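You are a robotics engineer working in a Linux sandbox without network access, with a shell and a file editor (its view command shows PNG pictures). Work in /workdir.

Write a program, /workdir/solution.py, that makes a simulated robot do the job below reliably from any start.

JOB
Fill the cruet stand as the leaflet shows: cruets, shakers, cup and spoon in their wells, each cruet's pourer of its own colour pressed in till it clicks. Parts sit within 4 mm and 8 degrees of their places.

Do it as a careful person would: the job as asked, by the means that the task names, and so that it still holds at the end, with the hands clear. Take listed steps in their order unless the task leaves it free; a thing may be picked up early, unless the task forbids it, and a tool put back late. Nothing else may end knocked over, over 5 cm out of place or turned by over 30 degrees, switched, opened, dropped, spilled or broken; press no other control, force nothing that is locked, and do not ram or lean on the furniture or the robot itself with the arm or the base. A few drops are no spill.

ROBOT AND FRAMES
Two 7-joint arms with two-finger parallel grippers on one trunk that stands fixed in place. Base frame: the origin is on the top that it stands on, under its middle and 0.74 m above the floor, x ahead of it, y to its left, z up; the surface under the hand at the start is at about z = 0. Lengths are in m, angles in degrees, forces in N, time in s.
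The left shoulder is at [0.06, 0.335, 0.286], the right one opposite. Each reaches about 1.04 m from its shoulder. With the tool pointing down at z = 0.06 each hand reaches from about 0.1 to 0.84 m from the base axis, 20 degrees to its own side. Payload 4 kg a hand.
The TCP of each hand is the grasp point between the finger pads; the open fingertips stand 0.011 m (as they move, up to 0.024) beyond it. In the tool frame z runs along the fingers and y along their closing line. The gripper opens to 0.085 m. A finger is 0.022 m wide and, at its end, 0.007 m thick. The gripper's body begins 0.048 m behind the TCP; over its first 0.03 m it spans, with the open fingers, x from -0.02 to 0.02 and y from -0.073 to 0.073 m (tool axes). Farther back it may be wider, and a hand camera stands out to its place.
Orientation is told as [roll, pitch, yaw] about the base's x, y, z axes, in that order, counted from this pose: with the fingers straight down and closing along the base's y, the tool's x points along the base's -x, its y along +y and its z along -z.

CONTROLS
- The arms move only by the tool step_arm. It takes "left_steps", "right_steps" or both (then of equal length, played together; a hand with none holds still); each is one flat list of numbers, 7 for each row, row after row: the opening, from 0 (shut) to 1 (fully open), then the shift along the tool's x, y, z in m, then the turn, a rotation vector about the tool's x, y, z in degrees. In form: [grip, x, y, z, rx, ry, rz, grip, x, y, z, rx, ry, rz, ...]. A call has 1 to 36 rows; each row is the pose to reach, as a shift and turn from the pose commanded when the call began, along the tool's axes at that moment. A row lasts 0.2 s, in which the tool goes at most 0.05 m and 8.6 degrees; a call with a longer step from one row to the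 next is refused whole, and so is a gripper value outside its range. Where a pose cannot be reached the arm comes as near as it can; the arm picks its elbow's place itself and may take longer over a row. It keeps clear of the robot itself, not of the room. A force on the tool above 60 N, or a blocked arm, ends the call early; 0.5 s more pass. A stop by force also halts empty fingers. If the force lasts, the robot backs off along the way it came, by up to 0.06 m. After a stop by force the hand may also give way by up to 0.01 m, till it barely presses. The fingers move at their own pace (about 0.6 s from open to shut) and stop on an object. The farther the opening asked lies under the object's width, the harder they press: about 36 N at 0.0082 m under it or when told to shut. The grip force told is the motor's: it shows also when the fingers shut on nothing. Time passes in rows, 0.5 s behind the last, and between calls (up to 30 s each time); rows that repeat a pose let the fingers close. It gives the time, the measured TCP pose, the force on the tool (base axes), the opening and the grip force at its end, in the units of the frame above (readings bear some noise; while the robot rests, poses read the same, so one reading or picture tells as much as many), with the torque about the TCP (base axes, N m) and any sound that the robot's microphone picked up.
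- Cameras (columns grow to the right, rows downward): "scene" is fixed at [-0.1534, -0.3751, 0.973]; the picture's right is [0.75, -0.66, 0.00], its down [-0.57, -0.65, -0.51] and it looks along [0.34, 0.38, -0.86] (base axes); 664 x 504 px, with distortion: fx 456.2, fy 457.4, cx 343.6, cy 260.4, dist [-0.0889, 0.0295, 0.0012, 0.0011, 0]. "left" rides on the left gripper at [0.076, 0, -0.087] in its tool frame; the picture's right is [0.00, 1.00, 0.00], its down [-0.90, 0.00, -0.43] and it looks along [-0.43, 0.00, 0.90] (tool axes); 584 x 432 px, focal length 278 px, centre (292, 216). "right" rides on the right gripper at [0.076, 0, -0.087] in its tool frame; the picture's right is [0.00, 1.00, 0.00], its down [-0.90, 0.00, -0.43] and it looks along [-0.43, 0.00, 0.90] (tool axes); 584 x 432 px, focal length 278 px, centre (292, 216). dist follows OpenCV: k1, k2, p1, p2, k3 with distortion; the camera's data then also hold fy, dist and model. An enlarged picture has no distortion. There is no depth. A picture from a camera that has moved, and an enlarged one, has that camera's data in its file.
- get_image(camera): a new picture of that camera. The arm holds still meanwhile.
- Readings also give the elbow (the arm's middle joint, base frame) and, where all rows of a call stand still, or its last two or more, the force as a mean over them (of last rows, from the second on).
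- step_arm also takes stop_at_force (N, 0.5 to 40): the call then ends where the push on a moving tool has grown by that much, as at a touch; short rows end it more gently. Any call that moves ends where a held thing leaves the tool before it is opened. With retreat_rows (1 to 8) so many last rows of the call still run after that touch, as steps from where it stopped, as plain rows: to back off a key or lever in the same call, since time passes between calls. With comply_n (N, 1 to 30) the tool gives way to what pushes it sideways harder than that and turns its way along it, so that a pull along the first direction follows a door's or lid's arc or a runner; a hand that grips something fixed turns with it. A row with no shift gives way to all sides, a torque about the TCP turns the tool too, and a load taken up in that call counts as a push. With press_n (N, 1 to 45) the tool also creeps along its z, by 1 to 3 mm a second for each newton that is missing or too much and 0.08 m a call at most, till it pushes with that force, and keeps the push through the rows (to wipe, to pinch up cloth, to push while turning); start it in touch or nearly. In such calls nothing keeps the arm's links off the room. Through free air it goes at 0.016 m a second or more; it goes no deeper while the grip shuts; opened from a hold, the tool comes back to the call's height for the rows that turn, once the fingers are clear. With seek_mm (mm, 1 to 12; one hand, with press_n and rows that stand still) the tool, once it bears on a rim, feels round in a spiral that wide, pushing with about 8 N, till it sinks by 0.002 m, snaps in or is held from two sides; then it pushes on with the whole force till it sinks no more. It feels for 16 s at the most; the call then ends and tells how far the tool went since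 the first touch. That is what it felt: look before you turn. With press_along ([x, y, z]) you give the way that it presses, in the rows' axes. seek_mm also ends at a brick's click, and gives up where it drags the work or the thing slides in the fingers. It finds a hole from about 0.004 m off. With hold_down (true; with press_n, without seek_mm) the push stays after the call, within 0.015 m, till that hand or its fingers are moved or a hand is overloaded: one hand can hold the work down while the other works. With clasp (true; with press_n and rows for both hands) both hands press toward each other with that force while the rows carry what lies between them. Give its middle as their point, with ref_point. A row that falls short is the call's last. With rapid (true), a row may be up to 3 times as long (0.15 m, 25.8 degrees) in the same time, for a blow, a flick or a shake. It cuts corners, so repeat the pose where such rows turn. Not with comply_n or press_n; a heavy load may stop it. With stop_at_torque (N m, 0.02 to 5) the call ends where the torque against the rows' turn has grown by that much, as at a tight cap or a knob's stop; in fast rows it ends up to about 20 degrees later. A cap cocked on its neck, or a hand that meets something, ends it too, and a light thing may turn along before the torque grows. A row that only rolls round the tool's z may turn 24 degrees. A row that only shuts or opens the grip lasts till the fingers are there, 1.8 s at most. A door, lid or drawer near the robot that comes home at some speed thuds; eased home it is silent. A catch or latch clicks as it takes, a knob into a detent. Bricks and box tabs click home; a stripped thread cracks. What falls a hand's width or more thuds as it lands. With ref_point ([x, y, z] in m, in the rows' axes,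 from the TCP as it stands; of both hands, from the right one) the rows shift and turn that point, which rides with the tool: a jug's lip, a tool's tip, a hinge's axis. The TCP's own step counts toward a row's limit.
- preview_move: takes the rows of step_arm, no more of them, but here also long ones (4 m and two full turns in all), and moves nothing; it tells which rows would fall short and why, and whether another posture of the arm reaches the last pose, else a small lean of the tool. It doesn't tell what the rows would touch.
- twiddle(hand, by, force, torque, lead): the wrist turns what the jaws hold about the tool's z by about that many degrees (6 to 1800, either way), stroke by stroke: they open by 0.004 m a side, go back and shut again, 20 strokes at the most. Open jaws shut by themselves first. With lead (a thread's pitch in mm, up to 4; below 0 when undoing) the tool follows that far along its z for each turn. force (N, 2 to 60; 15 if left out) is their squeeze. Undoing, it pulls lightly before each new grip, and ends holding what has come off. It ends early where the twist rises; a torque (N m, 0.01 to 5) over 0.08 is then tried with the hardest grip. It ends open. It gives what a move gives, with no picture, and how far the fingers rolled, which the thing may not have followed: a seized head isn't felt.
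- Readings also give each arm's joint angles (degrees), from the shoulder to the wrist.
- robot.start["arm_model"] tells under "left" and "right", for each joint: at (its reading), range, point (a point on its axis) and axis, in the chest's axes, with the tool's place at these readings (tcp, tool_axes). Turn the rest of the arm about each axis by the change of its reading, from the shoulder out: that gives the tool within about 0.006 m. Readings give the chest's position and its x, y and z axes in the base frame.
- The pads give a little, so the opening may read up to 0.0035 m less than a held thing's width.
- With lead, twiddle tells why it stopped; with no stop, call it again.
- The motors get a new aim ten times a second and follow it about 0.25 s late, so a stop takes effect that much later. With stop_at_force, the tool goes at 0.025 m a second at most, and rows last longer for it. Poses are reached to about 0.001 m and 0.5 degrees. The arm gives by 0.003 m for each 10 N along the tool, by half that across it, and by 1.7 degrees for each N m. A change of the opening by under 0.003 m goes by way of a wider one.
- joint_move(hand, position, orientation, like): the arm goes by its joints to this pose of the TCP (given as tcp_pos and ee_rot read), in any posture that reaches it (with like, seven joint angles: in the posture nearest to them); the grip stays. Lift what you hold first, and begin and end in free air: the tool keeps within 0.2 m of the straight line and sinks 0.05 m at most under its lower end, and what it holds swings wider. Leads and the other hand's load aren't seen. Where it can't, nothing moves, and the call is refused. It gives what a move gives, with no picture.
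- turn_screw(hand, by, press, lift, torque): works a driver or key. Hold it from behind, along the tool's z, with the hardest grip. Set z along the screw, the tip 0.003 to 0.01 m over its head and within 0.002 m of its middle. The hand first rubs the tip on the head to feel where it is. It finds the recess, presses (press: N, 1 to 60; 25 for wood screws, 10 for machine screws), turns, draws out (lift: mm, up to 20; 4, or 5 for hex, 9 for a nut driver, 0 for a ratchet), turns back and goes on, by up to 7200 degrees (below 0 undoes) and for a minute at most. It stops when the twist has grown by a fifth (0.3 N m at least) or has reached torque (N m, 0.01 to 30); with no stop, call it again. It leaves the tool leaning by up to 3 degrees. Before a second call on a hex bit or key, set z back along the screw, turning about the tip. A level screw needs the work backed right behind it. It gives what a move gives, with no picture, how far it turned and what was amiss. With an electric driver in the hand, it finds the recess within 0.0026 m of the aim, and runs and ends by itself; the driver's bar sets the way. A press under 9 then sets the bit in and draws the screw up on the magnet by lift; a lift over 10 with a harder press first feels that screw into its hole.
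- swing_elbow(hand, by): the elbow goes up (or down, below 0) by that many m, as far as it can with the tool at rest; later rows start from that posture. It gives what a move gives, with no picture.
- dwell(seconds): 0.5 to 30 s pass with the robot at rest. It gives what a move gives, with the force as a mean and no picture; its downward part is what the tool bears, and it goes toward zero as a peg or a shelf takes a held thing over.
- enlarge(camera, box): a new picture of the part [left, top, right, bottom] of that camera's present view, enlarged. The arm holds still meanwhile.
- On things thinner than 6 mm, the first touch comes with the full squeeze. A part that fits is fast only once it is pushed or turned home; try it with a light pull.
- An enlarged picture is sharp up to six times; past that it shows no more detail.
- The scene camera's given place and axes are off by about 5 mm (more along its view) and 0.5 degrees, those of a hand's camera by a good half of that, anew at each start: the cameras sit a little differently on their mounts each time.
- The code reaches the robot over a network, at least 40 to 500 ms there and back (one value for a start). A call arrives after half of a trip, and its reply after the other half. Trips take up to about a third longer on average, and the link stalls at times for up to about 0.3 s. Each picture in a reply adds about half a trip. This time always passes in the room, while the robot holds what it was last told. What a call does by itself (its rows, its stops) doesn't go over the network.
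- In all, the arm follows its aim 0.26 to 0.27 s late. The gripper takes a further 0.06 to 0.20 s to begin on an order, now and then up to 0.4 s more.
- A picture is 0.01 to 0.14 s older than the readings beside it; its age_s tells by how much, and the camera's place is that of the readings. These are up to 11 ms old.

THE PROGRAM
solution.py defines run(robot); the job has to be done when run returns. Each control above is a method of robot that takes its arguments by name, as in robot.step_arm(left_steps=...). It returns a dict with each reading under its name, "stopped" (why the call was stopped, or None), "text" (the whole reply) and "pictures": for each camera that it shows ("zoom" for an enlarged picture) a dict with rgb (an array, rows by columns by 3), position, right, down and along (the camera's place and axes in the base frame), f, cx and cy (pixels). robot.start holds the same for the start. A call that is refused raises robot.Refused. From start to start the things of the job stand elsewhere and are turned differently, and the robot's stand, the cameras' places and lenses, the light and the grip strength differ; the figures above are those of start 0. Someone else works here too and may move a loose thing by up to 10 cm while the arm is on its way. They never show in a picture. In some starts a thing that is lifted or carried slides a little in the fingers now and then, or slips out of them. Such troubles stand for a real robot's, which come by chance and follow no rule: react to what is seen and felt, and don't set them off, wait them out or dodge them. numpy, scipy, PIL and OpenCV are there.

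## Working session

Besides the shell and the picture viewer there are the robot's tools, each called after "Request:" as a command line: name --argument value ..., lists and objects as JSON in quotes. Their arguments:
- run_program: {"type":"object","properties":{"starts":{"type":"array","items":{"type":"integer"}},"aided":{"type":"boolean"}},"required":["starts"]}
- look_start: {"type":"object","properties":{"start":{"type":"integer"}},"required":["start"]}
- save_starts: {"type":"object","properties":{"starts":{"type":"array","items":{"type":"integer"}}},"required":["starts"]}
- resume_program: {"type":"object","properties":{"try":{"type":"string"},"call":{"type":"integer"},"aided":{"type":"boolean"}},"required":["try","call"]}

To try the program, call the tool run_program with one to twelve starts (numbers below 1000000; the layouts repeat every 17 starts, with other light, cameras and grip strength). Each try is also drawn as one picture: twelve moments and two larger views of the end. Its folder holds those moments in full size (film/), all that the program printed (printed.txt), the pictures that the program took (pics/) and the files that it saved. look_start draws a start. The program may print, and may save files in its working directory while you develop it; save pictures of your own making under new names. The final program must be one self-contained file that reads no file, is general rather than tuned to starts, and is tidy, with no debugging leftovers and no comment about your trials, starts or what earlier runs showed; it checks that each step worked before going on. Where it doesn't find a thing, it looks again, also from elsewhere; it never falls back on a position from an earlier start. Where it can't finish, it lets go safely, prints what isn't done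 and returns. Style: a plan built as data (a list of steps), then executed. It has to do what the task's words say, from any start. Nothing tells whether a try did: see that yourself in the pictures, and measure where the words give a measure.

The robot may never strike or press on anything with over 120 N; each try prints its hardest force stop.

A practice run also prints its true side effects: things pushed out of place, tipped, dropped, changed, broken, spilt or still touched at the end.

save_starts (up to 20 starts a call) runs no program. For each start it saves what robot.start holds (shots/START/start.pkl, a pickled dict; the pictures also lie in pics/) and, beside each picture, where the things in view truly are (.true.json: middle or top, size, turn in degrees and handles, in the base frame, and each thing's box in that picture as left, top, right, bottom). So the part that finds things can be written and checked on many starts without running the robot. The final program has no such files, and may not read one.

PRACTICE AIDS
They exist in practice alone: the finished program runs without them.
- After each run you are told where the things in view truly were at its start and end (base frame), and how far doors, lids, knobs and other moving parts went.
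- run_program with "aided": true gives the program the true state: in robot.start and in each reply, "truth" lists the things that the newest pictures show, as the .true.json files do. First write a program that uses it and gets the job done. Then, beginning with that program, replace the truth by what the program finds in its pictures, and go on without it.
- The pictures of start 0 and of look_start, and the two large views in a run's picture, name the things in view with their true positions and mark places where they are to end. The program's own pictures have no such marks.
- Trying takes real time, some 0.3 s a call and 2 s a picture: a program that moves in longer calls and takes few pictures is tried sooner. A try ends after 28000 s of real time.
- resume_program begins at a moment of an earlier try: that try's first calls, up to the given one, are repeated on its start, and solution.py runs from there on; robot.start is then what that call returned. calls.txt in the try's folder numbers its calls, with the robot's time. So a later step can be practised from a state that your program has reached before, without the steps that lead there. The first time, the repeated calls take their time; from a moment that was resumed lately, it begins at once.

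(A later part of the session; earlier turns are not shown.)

```bash
cd /workdir && cat dev/p1_base.py dev/p2_shapes.py
```

```text
"""Fill the cruet stand as its leaflet shows."""
import collections
import contextlib
import copy
import itertools
import warnings

import cv2
import numpy as np
from scipy import ndimage
from scipy.spatial import ConvexHull
from scipy.spatial.transform import Rotation

warnings.filterwarnings("ignore", "Gimbal lock")
MM = 0.001
EX, EY, EZ = np.eye(3)
SKEW = np.cross(np.eye(3)[:, None], np.eye(3)).transpose(0, 2, 1)


# ---------------------------------------------------------------- poses

def norm(v):
    return np.sqrt(np.einsum("...i,...i", v, v))


def unit(v):
    v = np.asarray(v, float)
    return v / (norm(v)[..., None] + 1e-12)


def turn(axis, degrees):
    """Rotation matrices about one axis, for one angle or an array of them."""
    k = SKEW @ unit(axis)
    a = np.radians(degrees)[..., None, None]
    return np.eye(3) + np.sin(a) * k + (1 - np.cos(a)) * (k @ k)


def from_vector(v):
    return Rotation.from_rotvec(v).as_matrix()


def to_vector(rotation):
    return Rotation.from_matrix(rotation).as_rotvec()


def angle(a, b):
    return np.degrees(np.arccos(np.clip(np.sum(unit(a) * unit(b), -1), -1, 1)))


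def wrap(degrees):
    return (degrees + 180) % 360 - 180


def frame(position=(0, 0, 0), rotation=np.eye(3)):
    """4 x 4 poses; both arguments may be arrays of many."""
    position, rotation = np.asarray(position, float), np.asarray(rotation, float)
    pose = np.zeros(np.broadcast_shapes(position.shape[:-1], rotation.shape[:-2]) + (4, 4))
    pose[..., :3, :3], pose[..., :3, 3], pose[..., 3, 3] = rotation, position, 1
    return pose


def flat(x, y, yaw=0.0, z=0.0):
    return frame(np.stack(np.broadcast_arrays(x, y, z), -1), turn(EZ, yaw))


def heading(pose):
    return np.degrees(np.arctan2(pose[..., 1, 0], pose[..., 0, 0]))


def inverse(pose):
    back = np.swapaxes(pose[..., :3, :3], -1, -2)
    return frame(-(back @ pose[..., :3, 3:])[..., 0], back)


def carry(pose, points):
    """Points (n x 3) of a frame, in the frame that holds it; for one pose or many."""
    return points @ np.swapaxes(pose[..., :3, :3], -1, -2) + pose[..., None, :3, 3]


def local(pose, points):
    return (points - pose[:3, 3]) @ pose[:3, :3]


def shifted(pose, shift):
    return frame(pose[..., :3, 3] + shift, pose[..., :3, :3])


def between(a, b, share):
    """Poses on the straight way from a to b."""
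    share = np.asarray(share, float)[:, None]
    spin = to_vector(b[:3, :3] @ a[:3, :3].T)
    return frame(a[:3, 3] + share * (b[:3, 3] - a[:3, 3]), from_vector(share * spin) @ a[:3, :3])


def apart(a, b):
    """Distance and angle between two poses."""
    return norm(a[:3, 3] - b[:3, 3]), np.degrees(norm(to_vector(a[:3, :3].T @ b[:3, :3])))


def grid(*axes):
    return np.stack(np.meshgrid(*axes, indexing="ij"), -1).reshape(-1, len(axes))



# ---------------------------------------------------------------- shapes (given in mm)
# An outline is an array (n, 3, 3): for each point its place, its tangent and its outward side.
# A patch is an array (n, 2, 3): points of a surface and their normals.

def ring(count):
    return turn(EZ, np.arange(count) * 360 / count) @ EX


def circle(x, y, z, radius, side=1):
    out = ring(int(np.clip(1.6 * radius, 8, 40)))
    return np.stack([(out * radius + [x, y, z]) * MM, np.cross(EZ, out), side * out], 1)


def line(a, b, out, spacing=8):
    a, b = np.array(a, float), np.array(b, float)
    count = max(2, round(norm(b - a) / spacing))
    places = a + (b - a) * ((np.arange(count) + 0.5) / count)[:, None]
    return np.stack(np.broadcast_arrays(places * MM, unit(b - a), np.array(out, float)), 1)


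def rectangle(x0, x1, y0, y1, z, spacing=8):
    return np.vstack([line((x0, y0, z), (x1, y0, z), -EY, spacing), line((x0, y1, z), (x1, y1, z), EY, spacing),
                      line((x0, y0, z), (x0, y1, z), -EX, spacing), line((x1, y0, z), (x1, y1, z), EX, spacing)])


def patch(places, normals):
    return np.stack(np.broadcast_arrays(np.asarray(places) * MM, np.asarray(normals, float)), 1)


def disc(z, radius):
    return patch(np.vstack([ring(3) * radius * 0.3, ring(9) * radius * 0.8]) + EZ * z, EZ)


def moved(pose, marks):
    """An outline or a patch of a frame, in the frame that holds it."""
    marks = marks @ pose[:3, :3].T
    marks[:, 0] += pose[:3, 3]
    return marks


def beyond(*gaps):
    """Signed distance to a box or cylinder, from the gaps along its own axes."""
    outside = np.sqrt(sum(np.maximum(g, 0) ** 2 for g in gaps))
    return outside + np.minimum(np.maximum.reduce(gaps), 0)


class Shape:
    """A solid, known by its signed distance, points on its skin, and its edges."""

    def __init__(self, skin, edges):
        self.skin, self.edges = skin, edges
        self.centre = (skin.min(0) + skin.max(0)) / 2
        self.reach = norm(skin - self.centre).max()

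    def contains(self, p):
        return self.distance(p) < -0.3 * MM

    def outline(self, eye):
        return self.edges


class Blocks(Shape):
    """Boxes (x0, x1, y0, y1, z0, z1) with upright holes (x, y, radius, floor) in the last one's top."""

    def __init__(self, boxes, holes=(), edges=()):
        top = boxes[-1][5]
        spans = np.reshape(boxes, (-1, 3, 2)) * MM
        self.middles, self.halves = spans.mean(2), (spans[..., 1] - spans[..., 0]) / 2
        self.holes = np.reshape(holes, (-1, 4)) * MM
        super().__init__(np.vstack([grid(*span) for span in spans]), np.vstack(
            [rectangle(*box[:4], box[5]) for box in boxes] + [circle(x, y, top, r, -1) for x, y, r, _ in holes]
            + list(edges)))

    def distance(self, p):
        gap = np.minimum.reduce([beyond(*np.moveaxis(np.abs(p - m) - h, -1, 0))
                                 for m, h in zip(self.middles, self.halves)])
        inside = gap < 0
        if inside.any() and len(self.holes):
            p = p[inside][:, None]
            room = np.minimum(self.holes[:, 2] - norm(p[..., :2] - self.holes[:, :2]), p[..., 2] - self.holes[:, 3])
            gap[inside] = np.maximum(gap[inside], room.max(1))
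        return gap


class Easel(Shape):
    """A sheet that leans back on a prop; its face is towards -y."""

    def __init__(self, half_width, half_depth, ridge, height):
        feet = [(x, y, 0) for x in (-half_width, half_width) for y in (-half_depth, half_depth)]
        tops = [(x, ridge, height) for x in (-half_width, half_width)]
        super().__init__(np.array(feet + tops) * MM, np.vstack(
            [line(feet[0], feet[2], -EY), line(feet[0], tops[0], -EX), line(feet[2], tops[1], EX)]))
        self.planes = ConvexHull(self.skin).equations
        self.face = patch([np.add((x, -half_depth, 0), np.array([0, ridge + half_depth, height]) * up)
                           for x in np.linspace(15 - half_width, half_width - 15, 14) for up in (0.03, 0.2, 0.4)],
                          unit([0, -height, ridge + half_depth]))

    def distance(self, p):
        return (p @ self.planes[:, :3].T + self.planes[:, 3]).max(-1)


class Round(Shape):
    """A turned shape: a profile of (height, radius) and its sharp rims (height, radius, side)."""

    def __init__(self, profile, rims):
        self.z, self.r = np.transpose(profile) * MM
        self.height = self.z[-1] - self.z[0]
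        self.levels = np.arange(self.z[0] + MM, self.z[-1], self.height / 26)
        heights = np.union1d(self.z, self.levels[2::5])
        skin = ring(12) * self.radius(heights)[:, None, None] + EZ * heights[:, None, None]
        super().__init__(skin.reshape(-1, 3), np.vstack([circle(0, 0, *rim) for rim in rims]))

    def radius(self, z):
        return np.interp(z, self.z, self.r, left=0, right=0)

    def slope(self, z):
        return (np.interp(z + 0.3 * MM, self.z, self.r) - np.interp(z - 0.3 * MM, self.z, self.r)) / (0.6 * MM)

    def band(self, *heights):
        """The patch all round at these heights."""
        return np.vstack([patch(ring(8) * self.radius(z * MM) / MM + EZ * z, unit(ring(8) - EZ * self.slope(z * MM)))
                          for z in heights])

    def distance(self, p):
        rho, z = np.hypot(p[..., 0], p[..., 1]), p[..., 2]
        return np.minimum.reduce([
            beyond(rho - np.interp(z, [z0, z1], [r0, r1]), np.maximum(z0 - z, z - z1))
            for z0, z1, r0, r1 in zip(self.z, self.z[1:], self.r, self.r[1:]) if z1 - z0 > MM])

    def contains(self, p):
        return np.hypot(p[..., 0], p[..., 1]) < self.radius(p[..., 2]) - 0.15 * MM

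    def outline(self, eye):
        z = self.levels[::int(np.clip(0.9 / (norm(unit(eye)[:2]) + 1e-6), 1, 6))]
        r, slope = self.radius(z), self.slope(z)
        cosine = (r + slope * (eye[2] - z)) / (norm(eye[:2]) + 1e-9)
        z, r, slope, cosine = (np.tile(v[np.abs(cosine) < 0.97], 2) for v in (z, r, slope, cosine))
        a = np.arctan2(eye[1], eye[0]) + np.arccos(cosine) * np.repeat([1, -1], len(z) // 2)
        out = np.stack([np.cos(a), np.sin(a), 0 * a], 1)
        places = out * r[:, None] + EZ * z[:, None]
        normals = unit(out - EZ * slope[:, None])
        return np.vstack([np.stack([places, unit(np.cross(normals, eye - places)), normals], 1), self.edges])


class Spoon(Shape):
    """The handle runs along z from its tip; the bowl opens towards -y."""

    def __init__(self):
        self.bowl = Round([(-17, 11.8), (-9.5, 19.4), (0, 22.5)], [(0, 22.5, 1), (-17, 11.8, 1)])
        self.seat = frame(np.array([0, -1.1, 110.5]) * MM, turn(EX, 90))
        self.handle = Blocks([(-7, 7, -1, 1, 0, 88)])
        spine = [(0, 0, z) for z in range(6, 88, 8)]
        self.face = np.vstack([patch(spine, -EY), patch(spine[::2], EY), moved(self.seat, disc(0, 21)),
                               moved(self.seat, self.bowl.band(-15))])
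        super().__init__(
            np.vstack([grid([-7, 7], [-1, 1], np.linspace(0, 88, 9)) * MM, carry(self.seat, self.bowl.skin[::2])]),
            np.vstack([line((-7, 0, 3), (-7, 0, 87), -EX, 3.5), line((7, 0, 3), (7, 0, 87), EX, 3.5),
                       line((-5, 0, 0), (5, 0, 0), -EZ, 2)]))

    def distance(self, p):
        return np.minimum(self.handle.distance(p), self.bowl.distance(local(self.seat, p)))

    def contains(self, p):
        return (self.handle.distance(p) < -0.8 * MM) | self.bowl.contains(local(self.seat, p))

    def outline(self, eye):
        edges = self.edges.copy()
        edges[:, 0, 1] = -MM * np.sign(eye[1] * np.sum(edges[:, 2] * (eye - edges[:, 0]), 1))
        return np.vstack([edges, moved(self.seat, self.bowl.outline(local(self.seat, eye)))])


STAND_TOP, WELL_FLOOR = 38, 14
WELLS = {"oil cruet": (-100.5, 42, 23), "balsamic cruet": (-33.5, 42, 23), "lemon cruet": (33.5, 42, 23),
         "syrup cruet": (100.5, 42, 23), "salt shaker": (36, -30, 18.5), "pepper shaker": (100, -30, 18.5),
         "cup": (-94, -36, 26.6)}
SLOT = (-26, -30)
STAND = Blocks([(-135, 135, -75, 75, 0, STAND_TOP)], [(*well, WELL_FLOOR) for well in WELLS.values()],
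               [rectangle(SLOT[0] - 8, SLOT[0] + 8, SLOT[1] - 2, SLOT[1] + 2, STAND_TOP, 4)])
BOARD = Blocks([(-125, 125, -125, 125, 0, 12)])
DRYING_BOARD = Blocks([(-125, 125, -125, 125, 0, 12), (45, 105, 10, 50, 12, 36), (-112, 112, -100, -58, 12, 36)],
                      [(x, -79, 8.7, 12) for x in (-81.5, -27.2, 27.2, 81.5)])
LEAFLET = Easel(210, 96.5, 35, 265)
CRUET = Round([(0, 19), (3, 22), (79, 22), (88, 20.3), (98, 15.7), (104, 13.1), (118, 13.1)],
              [(118, 13.0, 1), (118, 8.6, -1), (0, 19, 1), (3, 22, 1)])
POURER = Round([(0, 5.3), (3, 7.7), (13.99, 7.7), (14, 13.5), (26, 13.1), (28, 11), (30, 4.8), (58, 3)],
               [(14, 13.5, 1), (26, 13.1, 1), (58, 3, 1), (0, 5.3, 1)])
SHAKER = Round([(0, 15.3), (2, 17.4), (65, 17.5), (67.5, 14), (69, 7)], [(2, 17.4, 1), (55, 17.5, 1), (65, 17.5, 1)])
CUP = Round([(0, 21.3), (2, 23.4), (56, 28.8)], [(56, 28.6, 1), (1, 22.6, 1)])
SPOON = Spoon()
```

```bash
cd /workdir && cat dev/p3_arm.py dev/p6_move.py | cut -c1-140 | head -c 29500
```

```text
# ---------------------------------------------------------------- the robot's own body
# A capsule is a row of two end points and a radius.

HANDS = ("left", "right")
DOWN = np.diag([-1.0, 1.0, -1.0])
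FULL_OPENING = 85 * MM
ELBOW_REAR, HAND_REAR = -0.14, 0.01
TRUNK = np.array([(0, 0, 10, 0, 0, 40, 52), (50, -6, 102, -95, -6, 102, 22), (50, 6, 102, -95, 6, 102, 22),
                  (0, 0, 110, -190, 0, 800, 20)]) * MM


def other(hand):
    return HANDS[hand == "left"]


def fingertip(width):
    """How far the fingertips stand beyond the TCP at this opening."""
    return np.sqrt((57.15 * MM) ** 2 - (width / 2 - 6 * MM) ** 2) - 33.15 * MM


def finger_capsules(width):
    h, t = width / 2 / MM, fingertip(width) / MM
    bend_y, bend_z = np.interp(h, [0, 42.5], [56, 62]), np.interp(h, [0, 42.5], [-60, -88])
    one = np.array(
        [(x, h + 3.5, t - 3, x, h + 3.5, t - 36, 3.5) for x in (-8, 0, 8)]
        + [(x, h + 7, t - 14, x, h + 9, t - 38, 6) for x in (-5.5, 5.5)]
        + [(x, h + 9, t - 45, x, 13, -72, 8) for x in (-11, 11)]
        + [(0, h + 12, t - 44, 0, h + 22, t - 50, 11), (0, h + 22, t - 50, 0, bend_y, bend_z, 11),
           (0, bend_y, bend_z, 0, 31, -88, 11)])
    return np.vstack([one, one * [1, -1, 1, 1, -1, 1, 1]]) * MM


PALM = np.array([(0, -24, -68, 0, 24, -68, 21), (0, -24, -88, 0, 24, -88, 23), (0, 0, -120, 0, 0, -150, 42),
                 (-41, 0, -92, -41, 0, -105, 20)]) * MM
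CAMERA_BODY = np.array([(81, 0, -97, 50, 0, -120, 22), (56, -28, -150, 56, 28, -150, 27)]) * MM
BULK = np.array([(0, -50, -70, 0, 50, -70, 28), (0, 0, 0, 0, 0, -150, 40), (75, 0, -100, 50, 0, -150, 38)]) * MM


def placed(pose, capsules):
    return np.hstack([carry(pose, capsules[:, :3]), carry(pose, capsules[:, 3:6]), capsules[:, 6:]])


def beads(capsules):
    """Spheres (rows of a centre and a radius) that fill capsules."""
    rows = []
    for capsule in capsules:
        a, b, radius = capsule[:3], capsule[3:6], capsule[6]
        count = int(np.ceil(norm(b - a) / max(radius, 7 * MM))) + 1
        rows.append(np.column_stack([np.linspace(a, b, count), np.full(count, radius)]))
    return np.vstack(rows)


def hand_capsules(width):
    return np.vstack([finger_capsules(width), PALM, CAMERA_BODY])


def hand_beads(width):
    """The gripper as spheres, with a margin on its body."""
    return np.vstack([beads(finger_capsules(width)), beads(np.vstack([PALM, CAMERA_BODY])) + [0, 0, 0, 5 * MM]])


class Kinematics:
    """One arm's joints, with elbow and wrist always bent the same way; every method takes many postures at once."""
    LINK_RADII = np.array([52, 56, 50, 46]) * MM

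    def __init__(self, start, hand):
        model = start["arm_model"][hand]
        chest = frame(start["chest position"], np.transpose(start["chest axes"]))
        self.rest, self.limits = np.array(model["at"]), np.array(model["range"])
        self.limits[2], self.limits[5, 0] = (-112, 112), 6
        self.points = carry(chest, np.array(model["point"]))
        self.axes = unit(model["axis"]) @ chest[:3, :3].T
        self.tool = chest @ frame(model["tcp"], np.transpose(model["tool_axes"]))
        points, axes, self.upright = self.forward(np.zeros(7))
        self.signs = np.sign(axes @ (EY + EZ))
        self.shoulder = np.append(points[0, :2], points[1, 2])
        self.upper, self.fore, self.hand = np.diff([*points[1::2, 2], self.upright[2, 3]])

    def forward(self, q):
        """Points on the joints' axes, these axes, and the tool's pose."""
        a, skews = np.radians(q - self.rest)[..., None, None], np.moveaxis(SKEW @ self.axes.T, -1, 0)
        spins = np.eye(3) + np.sin(a) * skews + (1 - np.cos(a)) * (skews @ skews)
        moves = frame(self.points - (spins @ self.points[..., None])[..., 0], spins)
        for i in range(1, 7):
            moves[..., i, :, :] = moves[..., i - 1, :, :] @ moves[..., i, :, :]
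        points, axes = ((moves[..., :3, :3] @ v[..., None])[..., 0] for v in (self.points, self.axes))
        return points + moves[..., :3, 3], axes, moves[..., 6, :, :] @ self.tool

    def skeleton(self, q):
        """Foot, shoulder, elbow, wrist and flange, and the tool's pose."""
        points, _, tool = self.forward(q)
        fixed = np.broadcast_to([self.shoulder * [1, 1, 0], self.shoulder], q.shape[:-1] + (2, 3))
        flange = carry(tool, np.array([[0, 0, -0.16]]))
        return np.concatenate([fixed, points[..., 3:6:2, :], flange], -2), tool

    def capsules(self, q):
        joints = self.skeleton(q)[0]
        return np.column_stack([joints[:-1], joints[1:], self.LINK_RADII])

    def follow(self, q, goal, rounds=3):
        """The postures that the arm slides into on its way from q to nearby tool poses."""
        for _ in range(rounds):
            points, axes, tool = self.forward(q)
            rates = np.concatenate([np.cross(axes, tool[..., None, :3, 3] - points), axes], -1)
            error = np.concatenate([goal[..., :3, 3] - tool[..., :3, 3],
                                    np.cross(tool[..., :3, :3], goal[..., :3, :3], axis=-2).sum(-1) / 2], -1)
            pull = np.linalg.solve(np.swapaxes(rates, -1, -2) @ rates + 1e-5 * np.eye(6), error[..., None])
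            q = q + np.degrees(rates @ pull)[..., 0]
        return q

    def slack(self, q):
        """Degrees left to the nearest joint limit."""
        return np.minimum(q - self.limits[:, 0], self.limits[:, 1] - q).min(-1)

    def may_reach(self, goal):
        span = norm(goal[..., :3, 3] - self.hand * goal[..., :3, 2] - self.shoulder)
        return (span > 0.25) & (span < self.upper + self.fore - 0.012)

    def postures(self, goal, swings=np.arange(-75, 76, 15)):
        """All postures for one tool pose, with the elbow swung by these angles from the top."""
        if not self.may_reach(goal):
            return np.zeros((0, 7))
        wrist = goal[:3, 3] - self.hand * goal[:3, 2] - self.shoulder
        span, along = norm(wrist), unit(wrist)
        foot = (self.upper ** 2 - self.fore ** 2 + span ** 2) / (2 * span)
        top = unit(EZ - along[2] * along) * np.sqrt(self.upper ** 2 - foot ** 2)
        elbow = foot * along + turn(along, swings) @ top

        def aim(direction, side):
            return (np.degrees(np.arctan2(side * direction[:, 1], side * direction[:, 0])),
                    side * angle(direction, EZ))

        found = []
        for shoulder_side in (1, -1):
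            q1, q2 = aim(elbow, shoulder_side)
            spin = turn(EZ, q1) @ turn(EY, q2)
            q3, q4 = aim(np.einsum("nji,nj->ni", spin, wrist - elbow), 1)
            left = np.swapaxes(spin @ turn(EZ, q3) @ turn(EY, q4), 1, 2) @ goal[:3, :3] @ self.upright[:3, :3].T
            q5, q6 = aim(left[:, :, 2], self.signs[5])
            q7 = aim(left[:, 2] * [-1, 1, 1], self.signs[5])[0]
            found.append(np.stack([q1, q2, q3, q4, q5, q6, q7], 1) * self.signs)
        q = np.vstack(found)
        q = self.follow(q[self.slack(q) > 0], goal, 2)
        return q[(self.slack(q) > 3) & (norm(self.forward(q)[2][:, :3, 3] - goal[:3, 3]) < MM)]


# ---------------------------------------------------------------- moving

class Mishap(Exception):
    """Something went otherwise than planned; the step may be tried again."""


class Refusal(Mishap):
    """The robot would not do what it was told, and has not moved."""


class NoWay(Mishap):
    """An arm cannot get where it should."""


Grasp = collections.namedtuple("Grasp", "tool width cost")


class Room:
    """What is known of the walls and of the things on the table."""

    def __init__(self):
        self.things, self.fixtures = {}, TRUNK
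        self.bounds = np.array([[0.0, -0.435], [0.68, 0.8]])
        self.unseen_height = 0.27

    def admit(self, body):
        """Take in an arm as it stands at first: its foot stays there, and no wall is where it is."""
        self.fixtures = np.vstack([self.fixtures, body[:1]])
        self.bounds[0, 1] = min(self.bounds[0, 1], (body[:, [1, 4]] - body[:, 6:]).min())
        self.bounds[1, 0] = max(self.bounds[1, 0], (body[:, [0, 3]] + body[:, 6:]).max())

    def without(self, *names):
        return [thing for name, thing in self.things.items() if name not in names]

    def wall_gaps(self, points):
        return np.minimum(points[..., 1] - self.bounds[0, 1], self.bounds[1, 0] - points[..., 0])

    def gaps(self, points, things, most=0.07):
        """Distance to the things, to the walls, and to whatever may lie beyond the table's left end."""
        next_table = beyond(self.bounds[1, 1] - points[..., 1], points[..., 2] - 0.09)
        return np.minimum.reduce([clearance(points, things, most), self.wall_gaps(points), next_table])

    def around(self, place, reach):
        return np.clip(place[:2] + np.array([[-reach], [reach]]), self.bounds[0] + 5 * MM, self.bounds[1] + [20 * MM, -5 * MM])

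    def hand_gaps(self, tools, spheres, things):
        """For each tool pose, the least clearance of these spheres of the tool's frame."""
        points = carry(tools, spheres[:, :3])
        gaps = np.minimum(self.gaps(points, things), points[..., 2] - self.unseen_height)
        if points[..., 0].min() < 0.2:
            gaps = np.minimum(gaps, capsule_gaps(points, self.fixtures) - 9 * MM)
        return (gaps - spheres[:, 3]).min(-1)


def capsule_gaps(points, capsules):
    """Distance from points (..., n, 3) to the nearest of some capsules (..., k, 7)."""
    starts, spans = capsules[..., :3], capsules[..., 3:6] - capsules[..., :3]
    lengths = np.sum(spans ** 2, -1)[..., None, :]
    along = points @ np.swapaxes(spans, -1, -2) - np.sum(starts * spans, -1)[..., None, :]
    squares = (norm(points)[..., None] ** 2 - 2 * points @ np.swapaxes(starts, -1, -2) + norm(starts)[..., None, :] ** 2)
    shares = np.clip(along / lengths, 0, 1)
    return (np.sqrt(np.abs(squares - shares * (2 * along - shares * lengths))) - capsules[..., None, :, 6]).min(-1)


class Arm:
    """One arm with its gripper and camera: what it can reach, and its moves."""
    BULK_BEADS = beads(BULK)
    STAND_OFF = np.array([0, 0, 0, 0, 0, 0, 25]) * MM

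    def __init__(self, robot, hand, readings, room):
        self.robot, self.hand, self.readings, self.room = robot, hand, readings, room
        self.kinematics = Kinematics(robot.start, hand)
        self.lens = Lens(robot.start["pictures"][hand], self.tool)
        self.random = np.random.default_rng(0)
        self.opening, self.load, self.sounds, self.partner = FULL_OPENING, None, [], None
        self.parking = self.parked_body = None
        self.dead_ends = self.bumps = np.zeros((0, 7))
        room.admit(self.body())

    def reading(self, name):
        return np.array(self.readings[f"{self.hand}_{name}"], float)

    @property
    def tool(self):
        spin = Rotation.from_euler("xyz", self.reading("ee_rot"), degrees=True).as_matrix()
        return frame(self.reading("tcp_pos"), spin @ DOWN)

    @property
    def posture(self):
        return self.reading("joint angles")

    @property
    def width(self):
        return float(np.clip(self.reading("width"), 0, FULL_OPENING))

    @property
    def held(self):
        """The load, which is kept in the tool's frame, where it now is."""
        return self.load.at(self.tool @ self.load.pose)

    @property
    def grasp(self):
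        return Grasp(inverse(self.load.pose), self.width, 0)

    @property
    def parked(self):
        return bool(apart(self.tool, self.parking[0])[0] < 0.02)

    def body(self, q=None, hand=BULK):
        """Capsules round the arm and its hand."""
        tool = self.tool if q is None else self.kinematics.forward(q)[2]
        return np.vstack([self.kinematics.capsules(self.posture if q is None else q), placed(tool, hand)])

    def load_capsules(self):
        if self.load is None:
            return np.zeros((0, 7))
        skin = self.load.shape.skin
        return placed(self.held.pose, np.array([[0, 0, 0, 0, 0, skin[:, 2].max(), norm(skin[:, :2]).max()]]))

    def obstacle(self):
        """What the other arm has to keep clear of: an empty hand is parked first, one with a load stays."""
        return self.parked_body if self.load is None else np.vstack([self.body(), self.load_capsules()]) + self.STAND_OFF

    def spheres(self):
        """The hand and its load."""
        hand = hand_beads(self.width)
        return hand if self.load is None else np.vstack([hand, np.pad(self.load.skin, ((0, 0), (0, 1)))])

    def link_gaps(self, joints, tools, things, partner_body):
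        """For each skeleton, the room that the arm has to spare against the things, the walls and the robot."""
        links = (joints[:, 1:4, None] + np.diff(joints, axis=1)[:, 1:, None] * np.linspace(0, 1, 8)[:, None]).reshape(-1, 24, 3)
        radii = np.repeat(Kinematics.LINK_RADII[1:], 8)
        margins = np.repeat([20 * MM, 20 * MM, 6 * MM], 8)
        room = np.minimum(self.room.gaps(links, things, 0.12), self.room.wall_gaps(links) - 22 * MM) - radii - margins
        points, radii = np.hstack([links, carry(tools, self.BULK_BEADS[:, :3])]), np.append(radii, self.BULK_BEADS[:, 3])
        upper_arm = np.concatenate([joints[:, 1:2], joints[:, 2:3], np.full((len(joints), 1, 1), radii[0])], -1)
        return np.minimum.reduce([room[:, 2:].min(1), joints[:, 2, 0] - ELBOW_REAR, tools[:, 0, 3] - HAND_REAR,
                                  (capsule_gaps(points, partner_body[1:]) - radii).min(1) - 25 * MM,
                                  (capsule_gaps(points[:, 15:], upper_arm) - radii[15:]).min(1) - 20 * MM,
                                  (capsule_gaps(links, self.room.fixtures) - radii[:24])[:, 3:].min(1) - 12 * MM])

    def posture_for(self, tools, things, near=None, partner_body=None):
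        """The cost and the best posture in which to begin a short way through these tool poses, or None."""
        kinematics = self.kinematics
        if not kinematics.may_reach(np.array(tools)).all():
            return None
        partner_body = self.partner.obstacle() if partner_body is None else partner_body
        first = q = kinematics.postures(tools[0])
        costs = np.abs(q - (self.posture if near is None else near)).max(1, initial=0) / 70
        costs += 8 * np.sum(np.abs(q[:, None] - np.vstack([self.dead_ends, self.bumps])).max(2) < 40, 1)
        for i, tool in enumerate(tools):
            if not len(q):
                return None
            q, before = kinematics.follow(q, tool, 2) if i else q, q
            joints, poses = kinematics.skeleton(q)
            slack, gaps = kinematics.slack(q), self.link_gaps(joints, poses, things, partner_body)
            costs = costs + (np.maximum(22 - slack, 0) / 8 + np.maximum(0.035 - gaps, 0) / 0.02
                             + 4 * (0.71 - joints[:, 2, 2])) / len(tools)
            turning = apart(tools[i - 1], tool)[1] if i else 0
            good = (slack > 4) & (gaps > 0) & (np.abs(q - before).max(1) < 30 + turning)
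            first, q, costs = first[good], q[good], costs[good]
        return (costs.min(), first[costs.argmin()]) if len(q) else None

    def slid(self):
        """The load as far down as it must have slid for the fingers to have closed so far."""
        pad = grid(np.linspace(-10, 10, 9) * MM, [0], fingertip(self.width) - np.arange(0, 36, 3) * MM)
        slides = np.arange(40)[:, None] * MM * -self.tool[2, :3]
        fits = sum(self.load.distance(pad + side * self.width * EY - slides[:, None]).min(1) for side in (-0.5, 0.5)) > -0.8 * MM
        return self.load.at(shifted(self.load.pose, slides[fits.argmax()]))

    def order(self, control, **arguments):
        width = self.width
        try:
            reply = getattr(self.robot, control)(**arguments)
        except self.robot.Refused as refusal:
            raise Refusal(f"{control} was refused: {refusal}") from None
        self.readings.update(reply)
        self.sounds.append(reply.get("heard"))
        if self.load is not None and self.width < 3 * MM:
            lost, self.load = self.held, None
            self.room.things[lost.name] = lost.at(shifted(lost.pose, -EZ * lost.low[2]))
            self.order("dwell", seconds=3)
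            raise Mishap(f"the {lost.name} slipped out of the fingers")
        if self.load is not None and self.width < width - 4.5 * MM:
            self.load = self.slid()
        return reply

    def travel(self, tool, posture):
        """Go to a tool pose in free air by the joints, with the other arm out of the way."""
        if tool is not self.parking[0] and self.partner.load is None:
            self.partner.park()
        for stride, direct in ((45, True), (20, True), (20, False), (12, False)):
            if not (way := Router(self, posture).way(direct)):
                break
            stops = [q for a, b in itertools.pairwise(way) for q in steps(a, b, stride)[1:]]
            with contextlib.suppress(Refusal):
                for q in stops[:-1]:
                    self.swing(self.kinematics.forward(q)[2], q)
                self.swing(tool, posture)
                self.order("dwell", seconds=0.5)
                return
        self.dead_ends = np.vstack([self.dead_ends, posture])
        raise NoWay(f"the {self.hand} arm finds no way")

    def swing(self, tool, posture, may_return=True):
        """One move by the joints; an arm that meets something goes back to where it began."""
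        angles, before = Rotation.from_matrix(tool[:3, :3] @ DOWN).as_euler("xyz", degrees=True), (self.tool, self.posture)
        reply = self.order("joint_move", hand=self.hand, position=tool[:3, 3].tolist(),
                           orientation=angles.tolist(), like=posture.tolist())
        if reply["stopped"] and "left the tool" in reply["stopped"]:
            self.swing(tool, posture, may_return)
        elif reply["stopped"] and may_return:
            self.bumps = np.vstack([self.bumps, self.posture])
            self.swing(*before, may_return=False)
            raise Mishap(f"the {self.hand} arm was stopped on its way")

    def rows(self, rows, **options):
        rows = np.column_stack([np.full(len(rows), self.opening / FULL_OPENING), rows])
        return self.order("step_arm", **{f"{self.hand}_steps": rows.ravel().tolist()}, **options)

    def through(self, tools, **options):
        """Go through tool poses that lie close together."""
        moves = inverse(self.tool) @ tools
        return self.rows(np.hstack([moves[:, :3, 3], np.degrees(to_vector(moves[:, :3, :3]))]), **options)

    def move(self, tool, pace=0.02, **options):
        """Go straight to a nearby tool pose."""
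        distance, turning = apart(self.tool, tool)
        count = int(min(max(distance / pace, turning / 7), 32)) + 1
        return self.through(between(self.tool, tool, np.minimum(np.arange(1, count + 3) / count, 1)), **options)

    def rise(self, height, pace=5 * MM, force=15):
        """Go straight up, or down if the height is below 0, till a touch of this force."""
        return self.move(shifted(self.tool, EZ * height), pace, stop_at_force=force)

    def arrive(self, tool):
        """Go straight to a nearby tool pose in free air, closely."""
        for _ in range(3):
            distance, turning = apart(self.tool, tool)
            if distance < 0.35 * MM and turning < 0.25:
                return
            self.move(tool)
        if apart(self.tool, tool)[0] > 3 * MM:
            raise Mishap(f"the {self.hand} arm falls short")

    def set_opening(self, width):
        self.opening = min(width, FULL_OPENING)
        if abs(self.opening - self.width) > 2 * MM:
            self.rows(np.zeros((1, 6)))
            self.order("dwell", seconds=0.5)

    def park(self):
        if not self.parked:
            self.travel(*self.parking)

    def picture(self, of=None, spare=1.35):
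        """A view through the hand's camera; enlarged round some points, if they are given."""
        body = np.vstack([TRUNK, self.partner.body(hand=hand_capsules(self.partner.width)),
                          self.kinematics.capsules(self.posture)[:3], placed(self.tool, hand_capsules(self.width)[:-2])])
        if of is None:
            body = np.vstack([body, self.load_capsules(), self.partner.load_capsules()])
            return View(self.robot.get_image(camera=self.hand)["pictures"][self.hand], self.lens, self.tool, body)
        eye = (self.tool @ self.lens.mount)[:3, 3]
        body = body[capsule_gaps(eye[None], body[:, None])[:, 0] < norm(of - eye).max()]
        pixels = self.lens.pixels(self.tool, of)
        size = self.lens.size * np.clip(spare * np.max(np.ptp(pixels, axis=0) / self.lens.size), 0.2, 1)
        corner = np.clip((pixels.min(0) + pixels.max(0) - size) / 2, 0, self.lens.size - size)
        box = np.rint(np.append(corner, corner + size)).astype(int).tolist()
        return View(self.robot.enlarge(camera=self.hand, box=box)["pictures"]["zoom"], self.lens, self.tool, body)


def steps(a, b, stride):
    return np.linspace(a, b, int(np.abs(b - a).max() / stride) + 2)


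class Router:
    """Finds postures from an arm's present one to a goal, such that the joints may go straight between them."""
    MARGIN = 18 * MM

    def __init__(self, arm, goal):
        self.arm, self.kinematics, self.ends = arm, arm.kinematics, np.array([arm.posture, goal])
        self.spheres, self.things = arm.spheres(), arm.room.without()
        self.partner_body = np.vstack([arm.partner.body(), arm.partner.load_capsules()])
        self.ceiling = 0.66 if arm.load is None else 0.38
        self.tight = np.minimum(self.spare(self.ends), 0) - 2 * MM

    def spare(self, q):
        joints, tools = self.kinematics.skeleton(q)
        return np.stack([self.arm.room.hand_gaps(tools, self.spheres, self.things) - self.MARGIN,
                         self.arm.link_gaps(joints, tools, self.things, self.partner_body),
                         self.ceiling - tools[:, 2, 3],
                         (self.kinematics.slack(q) - 3) * MM,
                         (np.abs(q[:, None] - self.arm.bumps).max(2).min(1, initial=99) - 12) * MM], 1)

    def free(self, q):
        """Which postures have room; near an end that has little, little will do."""
        gone = np.abs(q[:, None] - self.ends).max(2)[..., None]
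        return (self.spare(q) > np.minimum(self.tight + 0.2 * MM * gone, 0).min(1)).all(1)

    def clear(self, *way):
        q = np.vstack([steps(a, b, 2) for a, b in itertools.pairwise(way)])
        return all(self.free(q[i::4]).all() for i in range(min(4, len(q))))

    def drawn(self, q, places, heights):
        """These postures with the hand drawn over some places, and the lowest of hand and load to some heights."""
        for _ in range(4):
            tools = self.kinematics.forward(q)[2]
            lows = (carry(tools, self.spheres[:, :3])[..., 2] - self.spheres[:, 3]).min(-1)
            lacks = np.column_stack([places - tools[:, :2, 3], heights - lows])
            q = self.kinematics.follow(q, shifted(tools, lacks / np.maximum(norm(lacks) / 0.12, 1)[:, None]), 2)
        return q

    def plain_ways(self):
        """Ways up, across and down, the best first: a load stays as low as it can, an empty hand goes straight."""
        tools = self.kinematics.forward(self.ends)[2]
        lows = (carry(tools, self.spheres[:, :3])[..., 2] - self.spheres[:, 3]).min(-1)
        fine, bulges = int(np.ptp(self.ends, axis=0).max() / 30) + 3, (0, 0.12, -0.1)
        if self.arm.load is None:
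            choices = itertools.product((2, fine), (0.15, 0.2, 0.26, 0.32, 0.09, 0), bulges)
        else:
            choices = itertools.product([fine], (0.04, 0.065, 0.09, 0.125, 0.16, 0.2, 0.24, 0), bulges)
        for count, height, bulge in choices:
            if count > 2 or not bulge:
                places = np.linspace(*tools[:, :2, 3], count) + np.sin(np.linspace(0, np.pi, count))[:, None] * [bulge, 0]
                across = self.drawn(np.linspace(*self.ends, count), places, np.linspace(*np.maximum(lows, height), count))
                yield [self.ends[0], *across, self.ends[1]]

    def way(self, direct):
        """A way, or None."""
        if not (way := next((way for way in self.plain_ways() if direct and self.clear(*way)), None)):
            way = self.search()
            for _ in range(50 if way else 0):
                i, j = sorted(self.arm.random.choice(len(way), 2, replace=False))
                if j > i + 1 and self.clear(way[i], way[j]):
                    del way[i + 1:j]
        return way and [way[0], *(q for q in way[1:-1] if np.abs(q - self.ends).max(1).min() > 0.5), way[-1]]

    def grow(self, tree, aim, reach):
        """Extend a tree of ways from its nearest end towards a posture; the new way, if it got anywhere."""
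        way = tree[norm(np.array([way[-1] for way in tree]) - aim).argmin()]
        q = steps(way[-1], aim, 2)[1:reach]
        if count := np.append(self.free(q), False).argmin():
            tree.append(way + [q[count - 1]])
        return tree[-1] if count else None

    def search(self):
        """Grow random trees from both ends till they meet."""
        random, trees = self.arm.random, [[[end]] for end in self.ends]
        for attempt in range(900):
            side = attempt % 2
            if random.random() < 0.4:
                aim = trees[side][random.integers(len(trees[side]))][-1] + random.normal(0, 12, 7)
            else:
                aim = np.average(self.ends, 0, random.random(2)) + random.normal(0, min(12 + attempt / 6, 55), 7)
            place = self.kinematics.forward(aim)[2][:2, 3]
            aim = self.drawn(aim[None], np.clip(place, [0.15, -0.4], [0.55, 0.5]), random.uniform(0.04, self.ceiling - 0.15))
            if first := self.grow(trees[side], aim[0], 20):
                second = self.grow(trees[1 - side], first[-1], 60)
                if second and np.allclose(first[-1], second[-1]):
                    return (first + second[-2::-1])[::-1 if side else 1]
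        return None
```

```bash
cd /workdir && sed -n '685,725p;972p;1465p;1611p;1806p;1890p' tmp/clean.py
```

```text
    middles = pixels[:, None] + normals[:, None] * offsets[..., None]
    across, along = (norm(sample(view.features, middles + way[:, None]) - sample(view.features, middles - way[:, None]))
                     for way in (normals, normals[:, ::-1] * [1, -1]))
    return np.clip((across - along) / (across + 8), 0, 1).max(1), density


def support(thing, views, others):
    """How well the pictures bear out the thing's edges and its tones, from 0 to 1.

    A spoon that stands on end mirrors what is round it, so that only its edges tell.
    """
    edges, tones = np.zeros(2), np.zeros((len(thing.paint), 2))
    for view in views:
        plainness, density = edge_marks(thing, view, others)
        if not len(density):
            continue
        edges += density.mean() * np.array([plainness.sum(), len(density)])
        for total, (tone, marks) in zip(tones, thing.paint):
            places, outward = moved(thing.pose, marks).transpose(1, 0, 2)
            facing = np.maximum(np.sum(outward * unit(view.pose[:3, 3] - places), 1) - 0.25, 0) ** 2
            facing *= density.mean() * view.sees(places + 0.5 * MM * outward, [thing, *others])
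            total += [facing @ view.lens.palette[tone][view.cell_at(places)], facing.sum()]
    shares = 0.2 + 0.8 * tones[:, 0] / (tones[:, 1] + 20)
    if thing.shape is SPOON and thing.pose[2, 2] > 0.98:
        shares[:] = 0.48
    return edges[0] / (edges[1] + 5000) * np.exp(np.average(np.log(shares), weights=(tones[:, 1] + 1) ** 0.6))


class Votes:
    """For a lattice of points: in what share of the pictures each shows a tone."""

    def __init__(self, views, tones, region, heights, step, covered=()):
        self.low, self.step = np.append(region[0], heights[0]), step
        size = tuple(int(n) for n in (region[1] - region[0]) / step + 1)
        totals = np.zeros((len(heights), size[1], size[0], len(tones) + 1), np.float32)
        for view in views:
            free = view.open.copy()
            for thing in covered:
                view.paint_over(free, thing.skin)
            layers = np.dstack([view.tone(tone) * free for tone in tones] + [free]).astype(np.float32)
            layers = cv2.GaussianBlur(layers, (0, 0), 0.3 * step * view.f / max(view.pose[2, 3], 0.15))
    guesses = [(0 * axis, shift) for shift in (*drops, *drops - EZ * 15 * MM, *grid((-8, 0, 8), [0], (0, 8, 16)) @ tool[:3, :3].T * MM)]
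        costs = self.hand_costs(tools, [(tools, shut, others)] + [(backed(tools, d), spread, others) for d in (0, 0.025, BACK_OFF)]
        scope = np.minimum(np.minimum(self.room.gaps(ends + EZ * 0.04, walls), capsule_gaps(ends, self.room.fixtures)), 0.05).mean(1)
            colours = [colour(sample(view.rgb, view.project(points)))[view.sees(points)] for view in views if view.lens is arm.lens]
                    worth, found = by_worth([(worth, found), find_part(thing, views, others, self.room.around(thing.centre, 0.14))])
```

```bash
cd /workdir && grep -n "other(" dev/p[0-9]*.py dv.py dev/x_debug.py mock.py | grep -v "def other" | head; for f in dev/p[0-9]_*.py; do awk -v f=$f 'length>120{print f":"NR":"$0}' $f; done | sed 's/dev\///' 
```

```text
dv.py:13:        o=other(h)
p4_vision.py:84:    values = cv2.remap(image, pixels.reshape(len(pixels), -1, 2), None, cv2.INTER_LINEAR, borderMode=cv2.BORDER_REPLICATE)
p4_vision.py:150:                    probes = points[test, None] + (near * (far / near) ** np.linspace(0, 1, 24))[..., None] * rays[test, None]
p5_find.py:65:            camera = np.array([[view.f, 0, view.middle[0]], [0, view.f, view.middle[1]], [0, 0, 1]]) @ view.pose[:3, :3].T
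p5_find.py:73:        return self.shares[tone].ravel()[np.ravel_multi_index(np.moveaxis(cells, -1, 0), self.shares[tone].shape, mode="clip")]
p5_find.py:103:    votes = Votes(views, [tone], TABLE, np.arange(places[:, 2].min(), places[:, 2].max() + 8 * MM, 8 * MM), 8 * MM, others)
p5_find.py:239:    marks = [(tone, patches[:, 0] - 0.08 * shape.reach * patches[:, 1] * (shape is not SPOON)) for tone, patches in part.paint]
p5_find.py:254:            poses = frame(np.append(spot, 0) + grid(*[np.arange(-2, 3) * step] * 2, [0])[:, None], spins) @ frame(-anchor)
p5_find.py:311:    guesses = [(0 * axis, shift) for shift in (*drops, *drops - EZ * 15 * MM, *grid((-8, 0, 8), [0], (0, 8, 16)) @ tool[:3, :3].T * MM)]
p5_find.py:312:    guesses += [(side * pivot * axis, drop) for pivot in (8, 18, 30, 45, 60, 80) for side in (-1, 1) for drop in drops[::2]]
p5_find.py:337:    window = ndimage.gaussian_filter1d(ndimage.uniform_filter1d(evidence, 2 * LABEL_ARC + 1, mode="wrap"), 1.5, mode="wrap")
p5_find.py:353:                 Thing("drying board", DRYING_BOARD, [("bamboo", bamboo)]), Thing("bamboo board", BOARD, [("bamboo", bamboo)])]
p5_find.py:357:    parts += [Thing(name, SHAKER, [("steel", np.vstack([disc(68, 14), SHAKER.band(60)])), (tone, SHAKER.band(5, 20, 34, 51))])
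p6_move.py:46:        return np.clip(place[:2] + np.array([[-reach], [reach]]), self.bounds[0] + 5 * MM, self.bounds[1] + [20 * MM, -5 * MM])
p6_move.py:62:    squares = (norm(points)[..., None] ** 2 - 2 * points @ np.swapaxes(starts, -1, -2) + norm(starts)[..., None, :] ** 2)
p6_move.py:124:        return self.parked_body if self.load is None else np.vstack([self.body(), self.load_capsules()]) + self.STAND_OFF
p6_move.py:133:        links = (joints[:, 1:4, None] + np.diff(joints, axis=1)[:, 1:, None] * np.linspace(0, 1, 8)[:, None]).reshape(-1, 24, 3)
p6_move.py:137:        points, radii = np.hstack([links, carry(tools, self.BULK_BEADS[:, :3])]), np.append(radii, self.BULK_BEADS[:, 3])
p6_move.py:170:        fits = sum(self.load.distance(pad + side * self.width * EY - slides[:, None]).min(1) for side in (-0.5, 0.5)) > -0.8 * MM
p6_move.py:209:        angles, before = Rotation.from_matrix(tool[:3, :3] @ DOWN).as_euler("xyz", degrees=True), (self.tool, self.posture)
p6_move.py:261:                          self.kinematics.capsules(self.posture)[:3], placed(self.tool, hand_capsules(self.width)[:-2])])
p6_move.py:326:                places = np.linspace(*tools[:, :2, 3], count) + np.sin(np.linspace(0, np.pi, count))[:, None] * [bulge, 0]
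p6_move.py:327:                across = self.drawn(np.linspace(*self.ends, count), places, np.linspace(*np.maximum(lows, height), count))
p6_move.py:358:            aim = self.drawn(aim[None], np.clip(place, [0.15, -0.4], [0.55, 0.5]), random.uniform(0.04, self.ceiling - 0.15))
p7_plan.py:10:    POURER: [(22, 26.8, 6.5, (0,), 0), (22, 26.8, 6.5, (15,), 0.3), (22, 26.8, 5, (30,), 0.6), (22.5, 26.8, 3.5, (45,), 1),
p7_plan.py:72:        return np.where(gaps > 0, costs + (np.maximum(7 - gaps / MM, 0) / 3) ** 2 + 2 * np.maximum(2 - gaps / MM, 0), np.inf)
p7_plan.py:80:        costs = self.hand_costs(tools, [(tools, shut, others)] + [(backed(tools, d), spread, others) for d in (0, 0.025, BACK_OFF)]
p7_plan.py:85:            costs += 4 * ((norm(tools[:, :3, 3] - failed[:3, 3]) < 10 * MM) & (angle(tools[:, :3, 2], failed[:3, 2]) < 12)
p7_plan.py:105:        solved = ((costs[i] + found[0], i, found[1]) for i in np.argsort(costs)[:np.isfinite(costs).sum()] if (found := solve(i)))
p7_plan.py:226:        scope = np.minimum(np.minimum(self.room.gaps(ends + EZ * 0.04, walls), capsule_gaps(ends, self.room.fixtures)), 0.05).mean(1)
p7_plan.py:229:        for pull, behind, arm in itertools.product(pulls[np.argsort(costs)[:np.isfinite(costs).sum()]], (0.4, 0.2, 0), self.arms):
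p7_plan.py:281:    bodies = np.vstack([arm.room.fixtures] + [partner.body(hand=hand_capsules(partner.width))] * (partner.load is not None))
p8_job.py:23:             "right": [(0.48, -0.32, 0.43, 0), (0.33, -0.34, 0.42, 15), (0.33, -0.12, 0.42, 15), (0.48, -0.05, 0.43, 0)]}
p8_job.py:27:TAPS = 1.4 * MM * np.array([(0, 0), (0, 1), (0, -1), (1, 0), (-1, 0), (0, 2), (0, -2), (1, 1), (-1, 1), (1, -1), (-1, -1)])
p8_job.py:124:            colours = [colour(sample(view.rgb, view.project(points)))[view.sees(points)] for view in views if view.lens is arm.lens]
p8_job.py:144:            worth, self.things[thing.name] = find_furniture(thing, views, self.room.without(thing.name), self.room.bounds)
p8_job.py:169:            supports = [support(thing, views, others + [mate for mate in group if mate is not thing]) for thing in group]
p8_job.py:208:                    worth, found = by_worth([(worth, found), find_part(thing, views, others, self.room.around(thing.centre, 0.14))])
p8_job.py:218:            arm = self.view_from(self.nearest_arms(cruet), cruet, 0.26, views, 48, towards(0.9 * EZ - cruet.pose[:3, 1]))
p8_job.py:241:                worth, found = by_worth([(worth, found), find_part(part, views, others, self.room.around(part.centre, 0.16))])
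p8_job.py:364:        """Lower a load that hangs just over the floor of its seat; a spoon stays upright only against its slot's back wall."""
p8_job.py:429:            if distance > 25 * MM or turning > 10 or np.isinf(self.planner.place_costs(arm.load, arm.grasp, goal, mates)[1][0]):
p8_job.py:598:            askew = [name for name, error in self.label_errors.items() if abs(error) > LABEL_SLACK and name in self.seated]
p8_job.py:629:                self.seated = {name for name in self.seated if (part := self.sitting(name, views)) and not self.fallen(part)}
p8_job.py:652:        undone += [f"the label of the {name} is turned away" for name, error in self.label_errors.items() if abs(error) > 8]
```

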